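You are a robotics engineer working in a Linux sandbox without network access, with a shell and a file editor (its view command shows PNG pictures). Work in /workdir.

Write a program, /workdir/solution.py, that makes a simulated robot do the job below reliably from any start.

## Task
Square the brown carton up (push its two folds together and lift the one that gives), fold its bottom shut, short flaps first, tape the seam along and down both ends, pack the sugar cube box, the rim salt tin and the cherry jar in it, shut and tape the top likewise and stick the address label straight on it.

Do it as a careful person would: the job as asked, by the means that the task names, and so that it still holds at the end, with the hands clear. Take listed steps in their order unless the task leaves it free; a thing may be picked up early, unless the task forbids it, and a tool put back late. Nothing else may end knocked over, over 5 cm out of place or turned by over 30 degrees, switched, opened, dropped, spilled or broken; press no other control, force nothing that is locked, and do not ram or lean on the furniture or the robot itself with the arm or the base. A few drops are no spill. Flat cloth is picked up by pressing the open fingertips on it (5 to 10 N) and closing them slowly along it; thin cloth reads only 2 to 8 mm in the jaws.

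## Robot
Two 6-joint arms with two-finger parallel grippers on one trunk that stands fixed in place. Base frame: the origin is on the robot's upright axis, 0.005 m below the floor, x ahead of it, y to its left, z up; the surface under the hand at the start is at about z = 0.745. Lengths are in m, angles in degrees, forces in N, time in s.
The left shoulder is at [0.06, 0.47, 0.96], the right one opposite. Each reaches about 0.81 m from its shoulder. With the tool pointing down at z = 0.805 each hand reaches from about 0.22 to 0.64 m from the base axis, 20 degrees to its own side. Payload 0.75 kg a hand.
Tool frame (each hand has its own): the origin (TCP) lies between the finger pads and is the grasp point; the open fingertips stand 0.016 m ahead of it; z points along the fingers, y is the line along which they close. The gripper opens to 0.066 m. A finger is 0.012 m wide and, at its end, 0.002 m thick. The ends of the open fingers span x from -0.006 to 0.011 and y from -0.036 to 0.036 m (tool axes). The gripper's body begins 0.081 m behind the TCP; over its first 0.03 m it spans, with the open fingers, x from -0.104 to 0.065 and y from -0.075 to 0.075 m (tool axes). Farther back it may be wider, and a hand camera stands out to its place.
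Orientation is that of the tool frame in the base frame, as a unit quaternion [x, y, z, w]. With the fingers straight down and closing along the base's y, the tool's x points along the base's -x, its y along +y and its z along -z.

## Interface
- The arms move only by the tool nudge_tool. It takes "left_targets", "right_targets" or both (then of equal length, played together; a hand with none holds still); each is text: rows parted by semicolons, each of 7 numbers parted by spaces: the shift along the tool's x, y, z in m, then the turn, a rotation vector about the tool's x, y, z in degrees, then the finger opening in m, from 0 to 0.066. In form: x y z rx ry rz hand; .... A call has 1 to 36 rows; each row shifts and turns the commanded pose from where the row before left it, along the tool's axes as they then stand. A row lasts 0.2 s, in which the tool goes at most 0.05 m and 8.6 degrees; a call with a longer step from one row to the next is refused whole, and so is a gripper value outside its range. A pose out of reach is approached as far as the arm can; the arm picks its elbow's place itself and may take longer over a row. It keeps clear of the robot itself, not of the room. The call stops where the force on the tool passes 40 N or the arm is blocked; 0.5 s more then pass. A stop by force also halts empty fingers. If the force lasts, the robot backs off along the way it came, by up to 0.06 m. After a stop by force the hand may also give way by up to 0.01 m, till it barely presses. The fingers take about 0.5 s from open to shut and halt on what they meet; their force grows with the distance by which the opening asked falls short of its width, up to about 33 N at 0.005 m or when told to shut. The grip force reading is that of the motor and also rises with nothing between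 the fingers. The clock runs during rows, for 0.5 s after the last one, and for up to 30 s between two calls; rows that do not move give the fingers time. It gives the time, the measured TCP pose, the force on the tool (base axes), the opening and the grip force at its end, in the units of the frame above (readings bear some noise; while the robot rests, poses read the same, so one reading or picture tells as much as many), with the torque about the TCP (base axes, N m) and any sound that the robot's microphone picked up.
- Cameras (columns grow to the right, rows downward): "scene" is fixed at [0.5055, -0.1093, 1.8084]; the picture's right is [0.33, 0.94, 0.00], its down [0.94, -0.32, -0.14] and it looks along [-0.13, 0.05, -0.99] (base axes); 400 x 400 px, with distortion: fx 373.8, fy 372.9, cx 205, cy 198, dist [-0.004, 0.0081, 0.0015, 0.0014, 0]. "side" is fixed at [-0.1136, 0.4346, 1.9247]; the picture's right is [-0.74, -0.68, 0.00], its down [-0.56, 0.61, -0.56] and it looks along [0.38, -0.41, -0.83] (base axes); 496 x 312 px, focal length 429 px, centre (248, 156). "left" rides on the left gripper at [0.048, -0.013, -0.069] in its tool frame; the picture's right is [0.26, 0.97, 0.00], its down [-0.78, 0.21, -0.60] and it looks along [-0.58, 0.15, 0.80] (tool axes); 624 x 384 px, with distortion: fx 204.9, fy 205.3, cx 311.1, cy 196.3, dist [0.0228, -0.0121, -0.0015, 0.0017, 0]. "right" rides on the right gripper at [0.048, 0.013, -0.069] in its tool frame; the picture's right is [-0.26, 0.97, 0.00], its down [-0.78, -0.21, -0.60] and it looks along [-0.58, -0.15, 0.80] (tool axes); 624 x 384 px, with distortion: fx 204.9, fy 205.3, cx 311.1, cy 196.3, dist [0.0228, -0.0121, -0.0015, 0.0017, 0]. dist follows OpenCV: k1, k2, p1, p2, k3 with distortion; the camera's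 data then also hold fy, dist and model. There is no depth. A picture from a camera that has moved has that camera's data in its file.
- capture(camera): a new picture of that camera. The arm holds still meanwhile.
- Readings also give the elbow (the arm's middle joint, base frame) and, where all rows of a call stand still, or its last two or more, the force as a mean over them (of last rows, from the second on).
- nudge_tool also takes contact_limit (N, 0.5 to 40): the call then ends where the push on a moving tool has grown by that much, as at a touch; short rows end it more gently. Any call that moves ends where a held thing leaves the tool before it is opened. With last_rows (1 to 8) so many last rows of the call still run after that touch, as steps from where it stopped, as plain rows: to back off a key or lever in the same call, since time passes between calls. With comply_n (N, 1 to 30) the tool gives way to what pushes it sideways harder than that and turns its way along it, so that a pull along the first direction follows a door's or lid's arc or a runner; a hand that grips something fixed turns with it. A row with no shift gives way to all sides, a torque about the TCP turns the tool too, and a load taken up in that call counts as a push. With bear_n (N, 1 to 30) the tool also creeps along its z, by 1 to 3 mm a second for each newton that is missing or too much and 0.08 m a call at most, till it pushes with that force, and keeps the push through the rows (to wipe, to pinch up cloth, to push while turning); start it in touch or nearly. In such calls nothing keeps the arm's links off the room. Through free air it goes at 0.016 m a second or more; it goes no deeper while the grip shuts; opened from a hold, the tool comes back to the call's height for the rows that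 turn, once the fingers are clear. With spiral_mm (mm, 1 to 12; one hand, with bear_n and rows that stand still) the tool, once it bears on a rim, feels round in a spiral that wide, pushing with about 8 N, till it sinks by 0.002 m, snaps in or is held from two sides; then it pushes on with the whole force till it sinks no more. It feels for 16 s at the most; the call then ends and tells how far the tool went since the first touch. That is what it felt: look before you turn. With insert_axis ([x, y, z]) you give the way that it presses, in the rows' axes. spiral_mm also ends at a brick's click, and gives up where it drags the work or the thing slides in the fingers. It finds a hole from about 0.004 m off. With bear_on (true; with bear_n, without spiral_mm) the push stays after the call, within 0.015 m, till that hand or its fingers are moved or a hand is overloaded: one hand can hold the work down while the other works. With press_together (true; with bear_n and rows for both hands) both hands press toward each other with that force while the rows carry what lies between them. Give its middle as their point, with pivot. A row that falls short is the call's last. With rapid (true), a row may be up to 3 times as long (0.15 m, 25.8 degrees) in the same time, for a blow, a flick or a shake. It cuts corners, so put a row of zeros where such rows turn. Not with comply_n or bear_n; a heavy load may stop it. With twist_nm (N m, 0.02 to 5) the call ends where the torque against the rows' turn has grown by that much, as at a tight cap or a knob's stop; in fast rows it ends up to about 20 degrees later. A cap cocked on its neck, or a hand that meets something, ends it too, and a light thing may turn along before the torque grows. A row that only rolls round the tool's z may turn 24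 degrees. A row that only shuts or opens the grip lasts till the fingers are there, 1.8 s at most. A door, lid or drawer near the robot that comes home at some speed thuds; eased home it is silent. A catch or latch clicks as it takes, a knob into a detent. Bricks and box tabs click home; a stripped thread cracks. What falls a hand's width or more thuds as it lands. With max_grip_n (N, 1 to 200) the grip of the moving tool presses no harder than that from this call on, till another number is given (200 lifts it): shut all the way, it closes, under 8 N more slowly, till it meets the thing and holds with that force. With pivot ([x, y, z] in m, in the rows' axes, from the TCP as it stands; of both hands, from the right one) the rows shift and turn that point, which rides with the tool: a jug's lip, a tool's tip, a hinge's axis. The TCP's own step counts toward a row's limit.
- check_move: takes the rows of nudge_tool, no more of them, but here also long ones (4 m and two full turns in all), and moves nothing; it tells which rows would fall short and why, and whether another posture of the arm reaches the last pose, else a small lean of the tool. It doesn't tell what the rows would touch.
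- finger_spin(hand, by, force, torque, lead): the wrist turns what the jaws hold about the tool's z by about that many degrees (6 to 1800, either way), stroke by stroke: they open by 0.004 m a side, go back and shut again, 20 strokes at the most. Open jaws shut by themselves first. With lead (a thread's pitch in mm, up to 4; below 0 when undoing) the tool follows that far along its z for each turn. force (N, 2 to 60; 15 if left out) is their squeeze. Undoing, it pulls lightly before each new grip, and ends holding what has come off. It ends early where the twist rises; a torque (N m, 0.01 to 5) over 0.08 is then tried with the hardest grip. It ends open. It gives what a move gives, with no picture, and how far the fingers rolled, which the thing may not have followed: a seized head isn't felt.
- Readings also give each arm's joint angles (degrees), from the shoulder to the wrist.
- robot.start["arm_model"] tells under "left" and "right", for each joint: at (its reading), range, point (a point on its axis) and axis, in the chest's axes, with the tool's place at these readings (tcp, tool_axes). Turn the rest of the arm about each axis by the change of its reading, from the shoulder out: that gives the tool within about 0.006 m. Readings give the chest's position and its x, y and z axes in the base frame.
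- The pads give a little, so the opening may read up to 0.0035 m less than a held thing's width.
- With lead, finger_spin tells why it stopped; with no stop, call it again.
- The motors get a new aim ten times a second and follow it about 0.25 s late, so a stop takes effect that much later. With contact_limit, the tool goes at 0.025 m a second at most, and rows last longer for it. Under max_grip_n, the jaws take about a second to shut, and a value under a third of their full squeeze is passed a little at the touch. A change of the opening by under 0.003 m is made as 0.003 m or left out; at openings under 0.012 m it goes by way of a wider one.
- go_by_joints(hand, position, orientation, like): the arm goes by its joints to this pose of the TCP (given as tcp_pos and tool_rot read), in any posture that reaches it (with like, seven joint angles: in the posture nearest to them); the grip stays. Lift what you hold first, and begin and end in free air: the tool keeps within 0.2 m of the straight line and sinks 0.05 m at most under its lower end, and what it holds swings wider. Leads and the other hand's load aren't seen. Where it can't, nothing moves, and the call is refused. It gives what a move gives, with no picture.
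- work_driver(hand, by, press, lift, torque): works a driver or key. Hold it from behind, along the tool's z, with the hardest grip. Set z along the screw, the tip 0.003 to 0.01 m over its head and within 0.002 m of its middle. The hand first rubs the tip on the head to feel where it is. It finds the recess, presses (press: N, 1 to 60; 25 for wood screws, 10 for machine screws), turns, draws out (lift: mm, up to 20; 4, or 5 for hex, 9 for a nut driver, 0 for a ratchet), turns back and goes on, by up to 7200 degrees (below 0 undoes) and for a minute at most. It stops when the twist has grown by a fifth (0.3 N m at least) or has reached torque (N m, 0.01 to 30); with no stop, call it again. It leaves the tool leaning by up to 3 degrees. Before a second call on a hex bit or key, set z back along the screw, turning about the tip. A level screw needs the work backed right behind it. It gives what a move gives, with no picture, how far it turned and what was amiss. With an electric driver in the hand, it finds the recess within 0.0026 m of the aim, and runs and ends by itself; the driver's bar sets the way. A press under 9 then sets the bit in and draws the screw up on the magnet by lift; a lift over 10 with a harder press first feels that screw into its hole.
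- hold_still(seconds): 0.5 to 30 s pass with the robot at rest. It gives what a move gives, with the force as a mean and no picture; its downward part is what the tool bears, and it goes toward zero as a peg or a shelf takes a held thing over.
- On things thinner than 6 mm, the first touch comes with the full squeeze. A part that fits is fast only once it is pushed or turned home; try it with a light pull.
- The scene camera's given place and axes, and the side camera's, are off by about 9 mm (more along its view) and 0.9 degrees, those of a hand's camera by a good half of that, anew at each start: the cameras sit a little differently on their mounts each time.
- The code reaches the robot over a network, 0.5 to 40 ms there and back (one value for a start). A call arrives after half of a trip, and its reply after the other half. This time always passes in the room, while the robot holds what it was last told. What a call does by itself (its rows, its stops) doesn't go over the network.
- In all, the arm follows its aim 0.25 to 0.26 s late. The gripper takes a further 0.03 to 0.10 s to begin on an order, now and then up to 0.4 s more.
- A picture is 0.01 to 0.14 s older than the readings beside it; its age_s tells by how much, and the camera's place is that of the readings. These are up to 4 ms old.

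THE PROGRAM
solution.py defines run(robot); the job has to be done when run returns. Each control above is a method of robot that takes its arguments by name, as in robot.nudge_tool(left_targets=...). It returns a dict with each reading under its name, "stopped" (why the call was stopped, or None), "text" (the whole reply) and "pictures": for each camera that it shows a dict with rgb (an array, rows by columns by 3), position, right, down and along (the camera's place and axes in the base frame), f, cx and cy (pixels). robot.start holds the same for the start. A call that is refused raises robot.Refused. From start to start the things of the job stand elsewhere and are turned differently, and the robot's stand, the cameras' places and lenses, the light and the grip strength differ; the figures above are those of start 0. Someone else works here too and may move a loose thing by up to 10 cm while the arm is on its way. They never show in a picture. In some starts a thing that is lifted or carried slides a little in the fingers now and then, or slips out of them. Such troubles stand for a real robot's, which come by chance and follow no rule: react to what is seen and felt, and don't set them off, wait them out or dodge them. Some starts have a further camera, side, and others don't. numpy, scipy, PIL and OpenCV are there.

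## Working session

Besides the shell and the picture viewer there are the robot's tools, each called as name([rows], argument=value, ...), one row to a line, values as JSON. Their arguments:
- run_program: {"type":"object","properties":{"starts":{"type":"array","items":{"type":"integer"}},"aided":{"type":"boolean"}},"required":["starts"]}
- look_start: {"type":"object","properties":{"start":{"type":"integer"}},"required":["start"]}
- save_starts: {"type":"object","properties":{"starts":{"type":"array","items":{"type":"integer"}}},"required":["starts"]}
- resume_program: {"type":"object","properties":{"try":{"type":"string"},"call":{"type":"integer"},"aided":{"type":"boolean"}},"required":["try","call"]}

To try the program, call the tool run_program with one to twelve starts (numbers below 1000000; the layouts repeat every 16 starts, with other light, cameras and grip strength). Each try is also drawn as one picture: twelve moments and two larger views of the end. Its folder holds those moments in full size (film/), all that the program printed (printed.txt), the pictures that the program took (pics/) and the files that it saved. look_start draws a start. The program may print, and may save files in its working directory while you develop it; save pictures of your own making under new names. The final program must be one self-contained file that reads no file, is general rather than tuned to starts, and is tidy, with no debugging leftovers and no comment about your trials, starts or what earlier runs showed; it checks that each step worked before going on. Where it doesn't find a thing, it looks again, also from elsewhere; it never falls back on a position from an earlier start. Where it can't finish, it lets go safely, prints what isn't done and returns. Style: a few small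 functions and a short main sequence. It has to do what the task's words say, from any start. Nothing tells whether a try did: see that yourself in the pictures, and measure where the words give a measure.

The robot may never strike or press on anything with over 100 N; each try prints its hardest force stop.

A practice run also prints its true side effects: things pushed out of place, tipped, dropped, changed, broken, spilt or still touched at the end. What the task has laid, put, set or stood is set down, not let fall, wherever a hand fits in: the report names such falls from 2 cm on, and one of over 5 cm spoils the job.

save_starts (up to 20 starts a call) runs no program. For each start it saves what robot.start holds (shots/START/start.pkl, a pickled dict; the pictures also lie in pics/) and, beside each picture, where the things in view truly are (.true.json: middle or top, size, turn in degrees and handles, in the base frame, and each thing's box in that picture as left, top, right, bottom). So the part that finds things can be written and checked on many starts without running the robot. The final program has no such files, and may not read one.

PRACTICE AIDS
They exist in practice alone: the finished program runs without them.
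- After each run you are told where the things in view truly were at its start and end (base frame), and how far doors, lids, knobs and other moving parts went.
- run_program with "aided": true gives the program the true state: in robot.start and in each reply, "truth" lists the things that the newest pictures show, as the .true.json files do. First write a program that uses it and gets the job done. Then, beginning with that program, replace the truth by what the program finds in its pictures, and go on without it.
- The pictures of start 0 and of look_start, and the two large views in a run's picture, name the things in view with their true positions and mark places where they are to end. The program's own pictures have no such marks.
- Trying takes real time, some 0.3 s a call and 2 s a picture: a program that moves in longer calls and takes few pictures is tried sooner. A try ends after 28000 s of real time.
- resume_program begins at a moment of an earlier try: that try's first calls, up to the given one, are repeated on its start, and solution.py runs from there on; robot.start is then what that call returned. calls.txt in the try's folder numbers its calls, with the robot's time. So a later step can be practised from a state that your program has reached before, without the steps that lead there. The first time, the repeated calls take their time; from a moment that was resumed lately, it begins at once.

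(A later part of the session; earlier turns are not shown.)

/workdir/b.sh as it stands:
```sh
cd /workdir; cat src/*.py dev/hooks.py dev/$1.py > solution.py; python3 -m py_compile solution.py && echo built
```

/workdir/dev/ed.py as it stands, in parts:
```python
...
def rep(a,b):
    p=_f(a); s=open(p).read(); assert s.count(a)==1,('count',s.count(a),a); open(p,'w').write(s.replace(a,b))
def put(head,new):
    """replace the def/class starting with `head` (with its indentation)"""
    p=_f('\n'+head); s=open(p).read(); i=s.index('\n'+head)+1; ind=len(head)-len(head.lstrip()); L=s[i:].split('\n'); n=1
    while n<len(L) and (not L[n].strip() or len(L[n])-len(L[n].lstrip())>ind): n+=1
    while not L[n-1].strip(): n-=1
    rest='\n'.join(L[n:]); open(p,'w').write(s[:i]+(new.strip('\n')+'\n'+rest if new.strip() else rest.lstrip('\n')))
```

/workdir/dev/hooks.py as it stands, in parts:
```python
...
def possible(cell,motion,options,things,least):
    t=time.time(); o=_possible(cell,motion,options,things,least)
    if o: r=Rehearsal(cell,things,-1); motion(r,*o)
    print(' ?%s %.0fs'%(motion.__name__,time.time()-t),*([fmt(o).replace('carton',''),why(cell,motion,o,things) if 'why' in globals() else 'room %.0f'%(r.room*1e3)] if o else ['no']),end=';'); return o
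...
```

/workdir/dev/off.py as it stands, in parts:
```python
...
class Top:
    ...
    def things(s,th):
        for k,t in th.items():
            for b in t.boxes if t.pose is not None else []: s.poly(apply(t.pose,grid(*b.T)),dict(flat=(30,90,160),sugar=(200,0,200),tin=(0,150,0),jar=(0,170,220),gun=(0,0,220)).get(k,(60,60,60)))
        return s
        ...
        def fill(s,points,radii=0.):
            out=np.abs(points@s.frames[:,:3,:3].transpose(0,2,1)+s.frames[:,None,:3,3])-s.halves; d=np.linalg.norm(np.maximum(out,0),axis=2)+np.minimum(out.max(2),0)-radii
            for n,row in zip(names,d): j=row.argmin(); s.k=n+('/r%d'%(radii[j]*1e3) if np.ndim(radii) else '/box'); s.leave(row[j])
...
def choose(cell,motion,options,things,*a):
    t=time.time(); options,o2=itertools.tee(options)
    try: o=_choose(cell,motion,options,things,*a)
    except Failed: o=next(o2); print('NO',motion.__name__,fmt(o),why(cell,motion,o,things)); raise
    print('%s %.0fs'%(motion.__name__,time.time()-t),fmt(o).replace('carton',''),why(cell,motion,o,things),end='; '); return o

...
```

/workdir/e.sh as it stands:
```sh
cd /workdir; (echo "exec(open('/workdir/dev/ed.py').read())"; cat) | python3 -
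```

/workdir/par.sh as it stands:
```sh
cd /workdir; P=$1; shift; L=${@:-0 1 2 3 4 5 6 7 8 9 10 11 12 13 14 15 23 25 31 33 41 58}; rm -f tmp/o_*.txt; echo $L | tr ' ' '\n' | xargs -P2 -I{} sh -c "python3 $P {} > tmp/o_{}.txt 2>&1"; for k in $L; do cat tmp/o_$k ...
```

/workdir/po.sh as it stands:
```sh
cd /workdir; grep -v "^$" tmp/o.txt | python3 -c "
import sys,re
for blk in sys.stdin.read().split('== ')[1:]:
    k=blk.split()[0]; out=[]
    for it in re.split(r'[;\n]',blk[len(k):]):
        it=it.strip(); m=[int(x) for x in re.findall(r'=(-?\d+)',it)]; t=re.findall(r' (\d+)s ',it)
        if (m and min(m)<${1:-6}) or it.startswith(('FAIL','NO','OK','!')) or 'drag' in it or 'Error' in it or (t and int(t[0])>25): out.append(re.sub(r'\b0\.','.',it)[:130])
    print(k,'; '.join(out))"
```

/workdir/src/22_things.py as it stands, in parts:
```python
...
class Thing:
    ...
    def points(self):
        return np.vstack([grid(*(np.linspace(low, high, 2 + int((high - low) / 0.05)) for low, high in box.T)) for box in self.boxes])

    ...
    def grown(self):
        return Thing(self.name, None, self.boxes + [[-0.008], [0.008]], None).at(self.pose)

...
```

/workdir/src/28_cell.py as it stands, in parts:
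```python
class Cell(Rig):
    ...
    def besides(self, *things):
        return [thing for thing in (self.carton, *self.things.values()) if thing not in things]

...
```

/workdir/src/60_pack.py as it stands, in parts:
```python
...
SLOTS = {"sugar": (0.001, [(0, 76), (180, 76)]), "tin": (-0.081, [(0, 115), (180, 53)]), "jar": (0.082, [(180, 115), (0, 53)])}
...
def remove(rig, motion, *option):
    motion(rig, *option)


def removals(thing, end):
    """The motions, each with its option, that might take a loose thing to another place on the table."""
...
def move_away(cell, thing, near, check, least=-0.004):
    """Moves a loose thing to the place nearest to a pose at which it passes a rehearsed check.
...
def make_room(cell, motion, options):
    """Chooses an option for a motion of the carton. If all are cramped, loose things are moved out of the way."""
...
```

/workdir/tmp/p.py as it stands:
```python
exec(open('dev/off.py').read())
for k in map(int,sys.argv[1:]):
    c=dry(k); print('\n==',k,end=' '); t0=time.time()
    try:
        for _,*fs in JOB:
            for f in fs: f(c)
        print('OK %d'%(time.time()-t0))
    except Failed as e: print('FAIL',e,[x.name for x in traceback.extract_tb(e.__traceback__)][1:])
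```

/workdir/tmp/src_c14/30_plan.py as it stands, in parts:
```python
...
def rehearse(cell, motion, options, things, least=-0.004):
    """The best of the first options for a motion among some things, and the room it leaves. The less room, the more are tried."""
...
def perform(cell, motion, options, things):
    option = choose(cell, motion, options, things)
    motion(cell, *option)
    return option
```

```bash
cd /workdir && sh e.sh <<'E'
rep('''    def fill(self, points):
        """Tells a rehearsal that something will pass through these points."""''','''    def fill(self, points, radii=0.0):
        """Tells a rehearsal that something will pass through these points."""''')
put("def make_room(",'''def make_room(cell, motion, options):
    """Chooses an option for a motion of the carton. If all are cramped, the loose things that can be are moved out of the way."""
    options, loose = list(options), [cell.things[name] for name in ("gun", *SLOTS) if name in cell.things]
    option = possible(cell, motion, options, cell.besides(cell.carton), 0.003)
    while not option:
        option = choose(cell, motion, options, cell.besides(cell.carton, *loose))
        least = min(0.005, rehearse(cell, motion, [option], [])[1] - 0.002)
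        try:
            for thing in loose:
                if not possible(cell, motion, [option], [thing], least):
                    move_away(cell, thing, thing.pose, lambda rig, moved: rehearse(cell, motion, [option], [moved.grown()], least))
        except Cramped:
            loose.remove(thing)
            option = None
    return option
''')
E
(sh par.sh tmp/p.py > tmp/o.txt 2>&1; sh po.sh 3 | sed 's/NO move_it_away[^;]*; //g' | cut -c1-520 > tmp/res.txt); cat tmp/res.txt
```

```text
0 move_it_away 1s [(.475 -.007 -11)] remove=2 jar/box=3; remove 0s [move_good box(.505 -.037 -11) (.475 -.007 -11) 1 0 75] carton/r2=2 joint=3 feeder/r14=5 jar/r14=8; OK 42
1 remove 0s [drag_good box(.223 .058 -87) (.300 .090 -90) 0 270 83]; work_on_the_carton 3s [(.380 -.180 -48) 1] stick_label=0; ?work_on_the_carton 0s [(.380 -.180 -48) 1] stick_label=0; work_on_the_carton 3s [(.380 -.180 -48) 1] stick_label=0; ?work_on_the_carton 0s [(.380 -.180 -48) 1] stick_label=0; ?room_to_label 0s [(.380 -.180 -48)] stick_label=0; stick_label 0s [feeder(.431 .098 3) (.380 -.180 -48) 90] avoid=0 base/r35=0 base/r33=4; OK 46
2 OK 14
3 work_on_the_carton 6s [(.380 -.205 -56) 1] slide=1 base/r15=5; slide 0s [(.400 -.155 -90) (.380 -.205 -56) 1 30 25] feeder/r15=1 joint=5; OK 50
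4 OK 22
5 OK 15
6 ?stand_it_up 74s no; work_on_the_carton 2s [(.360 -.230 -64) 1] slide=2 joint=6 base/r15=6; slide 0s [(.380 -.180 -90) (.360 -.230 -64) 1 30 25] feeder/r15=2 joint=6; remove 0s [shove_gun gun(.394 -.581 19) (.304 -.581 19) 0] table=2 base/r15=10; OK 96
7 ?stand_it_up 72s no; stand_it_up 19s [(.380 -.099 -95) (.380 -.180 -82) [.012 .03] .02 0] jar/box=0; move_it_away 2s [(.330 .000 0)] remove=2; remove 1s [move_good tin(.450 .222 19) (.330 .000 40) 0 180 75] carton/r15=2; OK 161
8 OK 53
9 OK 22
10 remove 0s [drag_good box(.253 .182 -98) (.300 .090 -90) 0 90 90] base/r15=9; work_on_the_carton 5s [(.380 -.180 -48) 1] stick_label=0; ?work_on_the_carton 0s [(.380 -.180 -48) 1] stick_label=0; work_on_the_carton 4s [(.380 -.180 -48) 1] stick_label=0; ?work_on_the_carton 0s [(.380 -.180 -48) 1] stick_label=0; ?room_to_label 0s [(.380 -.180 -48)] stick_label=0; stick_label 0s [feeder(.433 .078 5) (.380 -.180 -48) 90] avoid=0 base/r35=0 base/r33=2; OK 69
11 move_it_away 2s [(.330 .000 0)] remove=2; remove 1s [move_good jar(.373 .178 -94) (.330 .000 -140) 0 0 75] carton/r15=2; OK 34
12 OK 13
13 move_it_away 3s [(.330 .000 0)] remove=2; remove 1s [move_good jar(.341 .190 -159) (.330 .000 -140) 0 0 75] carton/r15=2; OK 29
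14 ?stand_it_up 79s no; remove 0s [drag_good box(.240 .155 -91) (.300 .090 -90) 0 90 90] base/r15=9; OK 106
15 remove 0s [drag_good box(.459 .177 112) (.360 .060 60) 0 270 83]; OK 26
23 OK 59
25 OK 15
31 ?stand_it_up 72s no; remove 0s [drag_good box(.557 .156 112) (.360 .030 90) 0 270 83]; OK 95
33 OK 13
41 !ARMS ('run_tape', 115) 6; !ARMS ('run_tape', 116) 9; OK 18
58 work_on_the_carton 5s [(.380 -.205 -56) 1] slide=1 base/r15=4; slide 0s [(.380 -.180 -90) (.380 -.205 -56) 1 30 25] feeder/r15=1 joint=6; OK 31
```

```bash
cd /workdir && for k in 13 11; do sed 's/.*?turn_it_over//; s/?crease_short.*//' tmp/o_$k.txt | tr -d '\n' | sed 's/\b0\././g' | cut -c1-1500; echo; done; grep -o ".\{200\}!ARMS ('run_tape', 115)" tmp/o_41.txt; sed -n 78,118p src/50_tape.py
```

```text
 0s [(.380 -.180 -82)] roll_over=6;roll_over 0s [(.380 -.180 -82) (.380 -.180 -82) [.006 -.036] .02 0] box/r15=6 tin/r15=8;  ?move_good 0s [box(.305 .096 -94) (.380 -.181 98) 1 180 76 .23] ;move_good 0s [box(.305 .096 -94) (.380 -.181 98) 1 180 76 .23] ;  ?move_good 0s [tin(.392 .049 4) (.369 -.100 98) 1 0 53 .23] ;move_good 0s [tin(.392 .049 4) (.369 -.100 98) 1 0 53 .23] ;  ?move_good 0s no;move_it_away 3s [(.330 .000 0)] remove=2; remove 1s [move_good jar(.341 .190 -159) (.330 .000 -140) 0 0 75] carton/r15=2; move_good 0s [jar(.330 .000 0) (.391 -.261 -52) 1 330 53 .23] ;  

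 0s [(.380 -.180 -82)] ;roll_over 0s [(.380 -.180 -82) (.380 -.180 -82) [.006 -.036] .02 0] ;  ?move_good 0s no;move_it_away 0s [(.300 .090 90)] ; remove 0s [move_good box(.411 .032 36) (.300 .090 90) 0 180 75] ; move_good 0s [box(.300 .090 90) (.380 -.181 -82) 1 0 76 .23] ;  ?move_good 0s no;move_it_away 3s [(.360 .030 0)] ; remove 0s [move_good tin(.476 .147 161) (.360 .030 140) 0 0 90] ; move_good 0s [tin(.360 .030 0) (.369 -.100 98) 1 0 53 .23] ;  ?move_good 0s no;move_it_away 2s [(.330 .000 0)] remove=2; remove 1s [move_good jar(.373 .178 -94) (.330 .000 -140) 0 0 75] carton/r15=2; move_good 0s [jar(.330 .000 0) (.391 -.261 -52) 1 330 53 .23] ;  

0s [(0.360 -0.230 -48)] base/r13=7; ?take_gun 0s no;move_it_away 0s [(0.420 -0.689 -10)] ; remove 0s [shove_gun gun(0.360 -0.689 -10) (0.420 -0.689 -10) 0] ; run_tape 0s [(0.360 -0.230 -48) 118 30] ; !ARMS ('run_tape', 115)
def roller_at(frame, seat, x, z, angle, push_x=0.0, push_z=0.0):
    """The hand's pose that has the gun's roller at (x, z) of the carton with its handle at an angle from the way it goes,
    allowing for how the grip gives under the roller's push."""
    handle = -heading(0, angle)
    roller = shift(x, 0, z)
    roller[:3, :3] = np.column_stack([-handle, np.cross(Y, handle), -Y])
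    hand, push = roller @ inverse(seat @ ROLLER), np.array([push_x, 0, push_z])
    pads = apply(hand, (0, 0, 0.012))
    return frame @ shift(*0.002 * push) @ turn(hand[:3, 0], 20 * np.cross(roller[:3, 3] - pads, push) @ hand[:3, 0], pads) @ hand


def run_tape(rig, frame, angle, aside):
    """Rolls tape up the far end wall, along the seam and down the near one, and cuts it, while the left hand holds the carton."""
    left, right = rig.arms
    low = max(0.015, ROBOT_BASE[1][2] - 0.031 - frame[2, 3])
    onto = [(0.16, 0.12, 100), (0.155, 0.012, angle), (ON_WALL, 0.012, angle)]
    up = [(ON_WALL, 0.012, angle, -4.5), (ON_WALL, 0.048, angle, -4.5), (ON_WALL, ON_TOP, angle - 8, -3),
          (0.095, ON_TOP, 84, 0, -6), (0.06, ON_TOP, 80, 0, -6)]
    along = [(-0.122, ON_TOP, 80, 0, -6), (-0.122, ON_TOP, 78), (-0.13, ON_TOP, 45), (-0.141, 0.064, 25), (-0.142, 0.04, 22),
             (-ON_WALL, 0.04, 22, 4.5), (-ON_WALL, low, 22, 4.5)]
    cut = [(-0.142, low, 40), (-0.15, 0, 65), (-0.165, -0.015, 75)]

    def route(stages):
        return [roller_at(frame, right.held, *stage) for stage in stages]

    rig.enter({right: route(onto + up + along + cut)})
    check_gun(rig)
    rig.move({right: route(onto)})
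    rig.leave(0.1 * (right.goal[2] - PUSHING_ELBOW))
    rig.bear(left, 18)
    rig.move({right: route(up)}, step=0.005, degrees=2.5)
    rig.bear(left, 0)
    left.grip, beside = 0.0, frame @ tips([-0.03, 0.066, 0.06], -35, 32, -30)
    rig.move({left: [shift(z=0.025) @ left.aim, shift(z=0.02) @ beside, beside]})
    rig.bear(left, 22)
    rig.move({right: route(along)}, step=0.005, degrees=2.5)
    away = frame @ shift(*-0.075 * heading(-aside)) @ inverse(frame) @ route(cut)[-1]
    rig.move({right: [*route(cut), away]}, step=0.006, degrees=3)
    rig.move({right: [shift(z=0.06) @ away, *route([(-0.17, 0.11, 75), (0.05, 0.12, 80)])]}, step=0.015)
    rig.bear(left, 0)
    rig.move({left: [shift(z=0.03) @ beside @ shift(z=-0.03)]})
```

```bash
cd /workdir && sh e.sh <<'E'
rep('''def perform(cell, motion, options, things):
    option = choose(cell, motion, options, things)''','''def perform(cell, motion, options, things, least=-0.004):
    option = choose(cell, motion, options, things, least)''')
rep("perform(cell, remove, removals(thing, end), cell.besides(thing))","perform(cell, remove, removals(thing, end), cell.besides(thing), least)")
E
python3 tmp/p.py 13 | tail -c 300; sh b.sh rr; (sh par.sh tmp/p.py $(for s in 100 200 300; do for k in 0 1 2 3 4 5 6 7 8 9 10 11 12 13 14 15 23 25 31 33 41 58; do echo $((s+k)); done; done) > tmp/o.txt 2>&1 &)
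```

```text
80 -0.205 -56)] base/r15=3 base/r35=7; ?take_gun 0s [gun(0.427 -0.607 2)] ;run_tape 0s [(0.380 -0.205 -56) 118 0] base/r15=3;  ?room_to_label 0s [(0.380 -0.205 -56)] ;stick_label 0s [feeder(0.516 0.112 -4) (0.380 -0.205 -56) 90] ; remove 0s [shove_gun gun(0.427 -0.607 2) (0.367 -0.577 2) 0] ; OK 29
built
```

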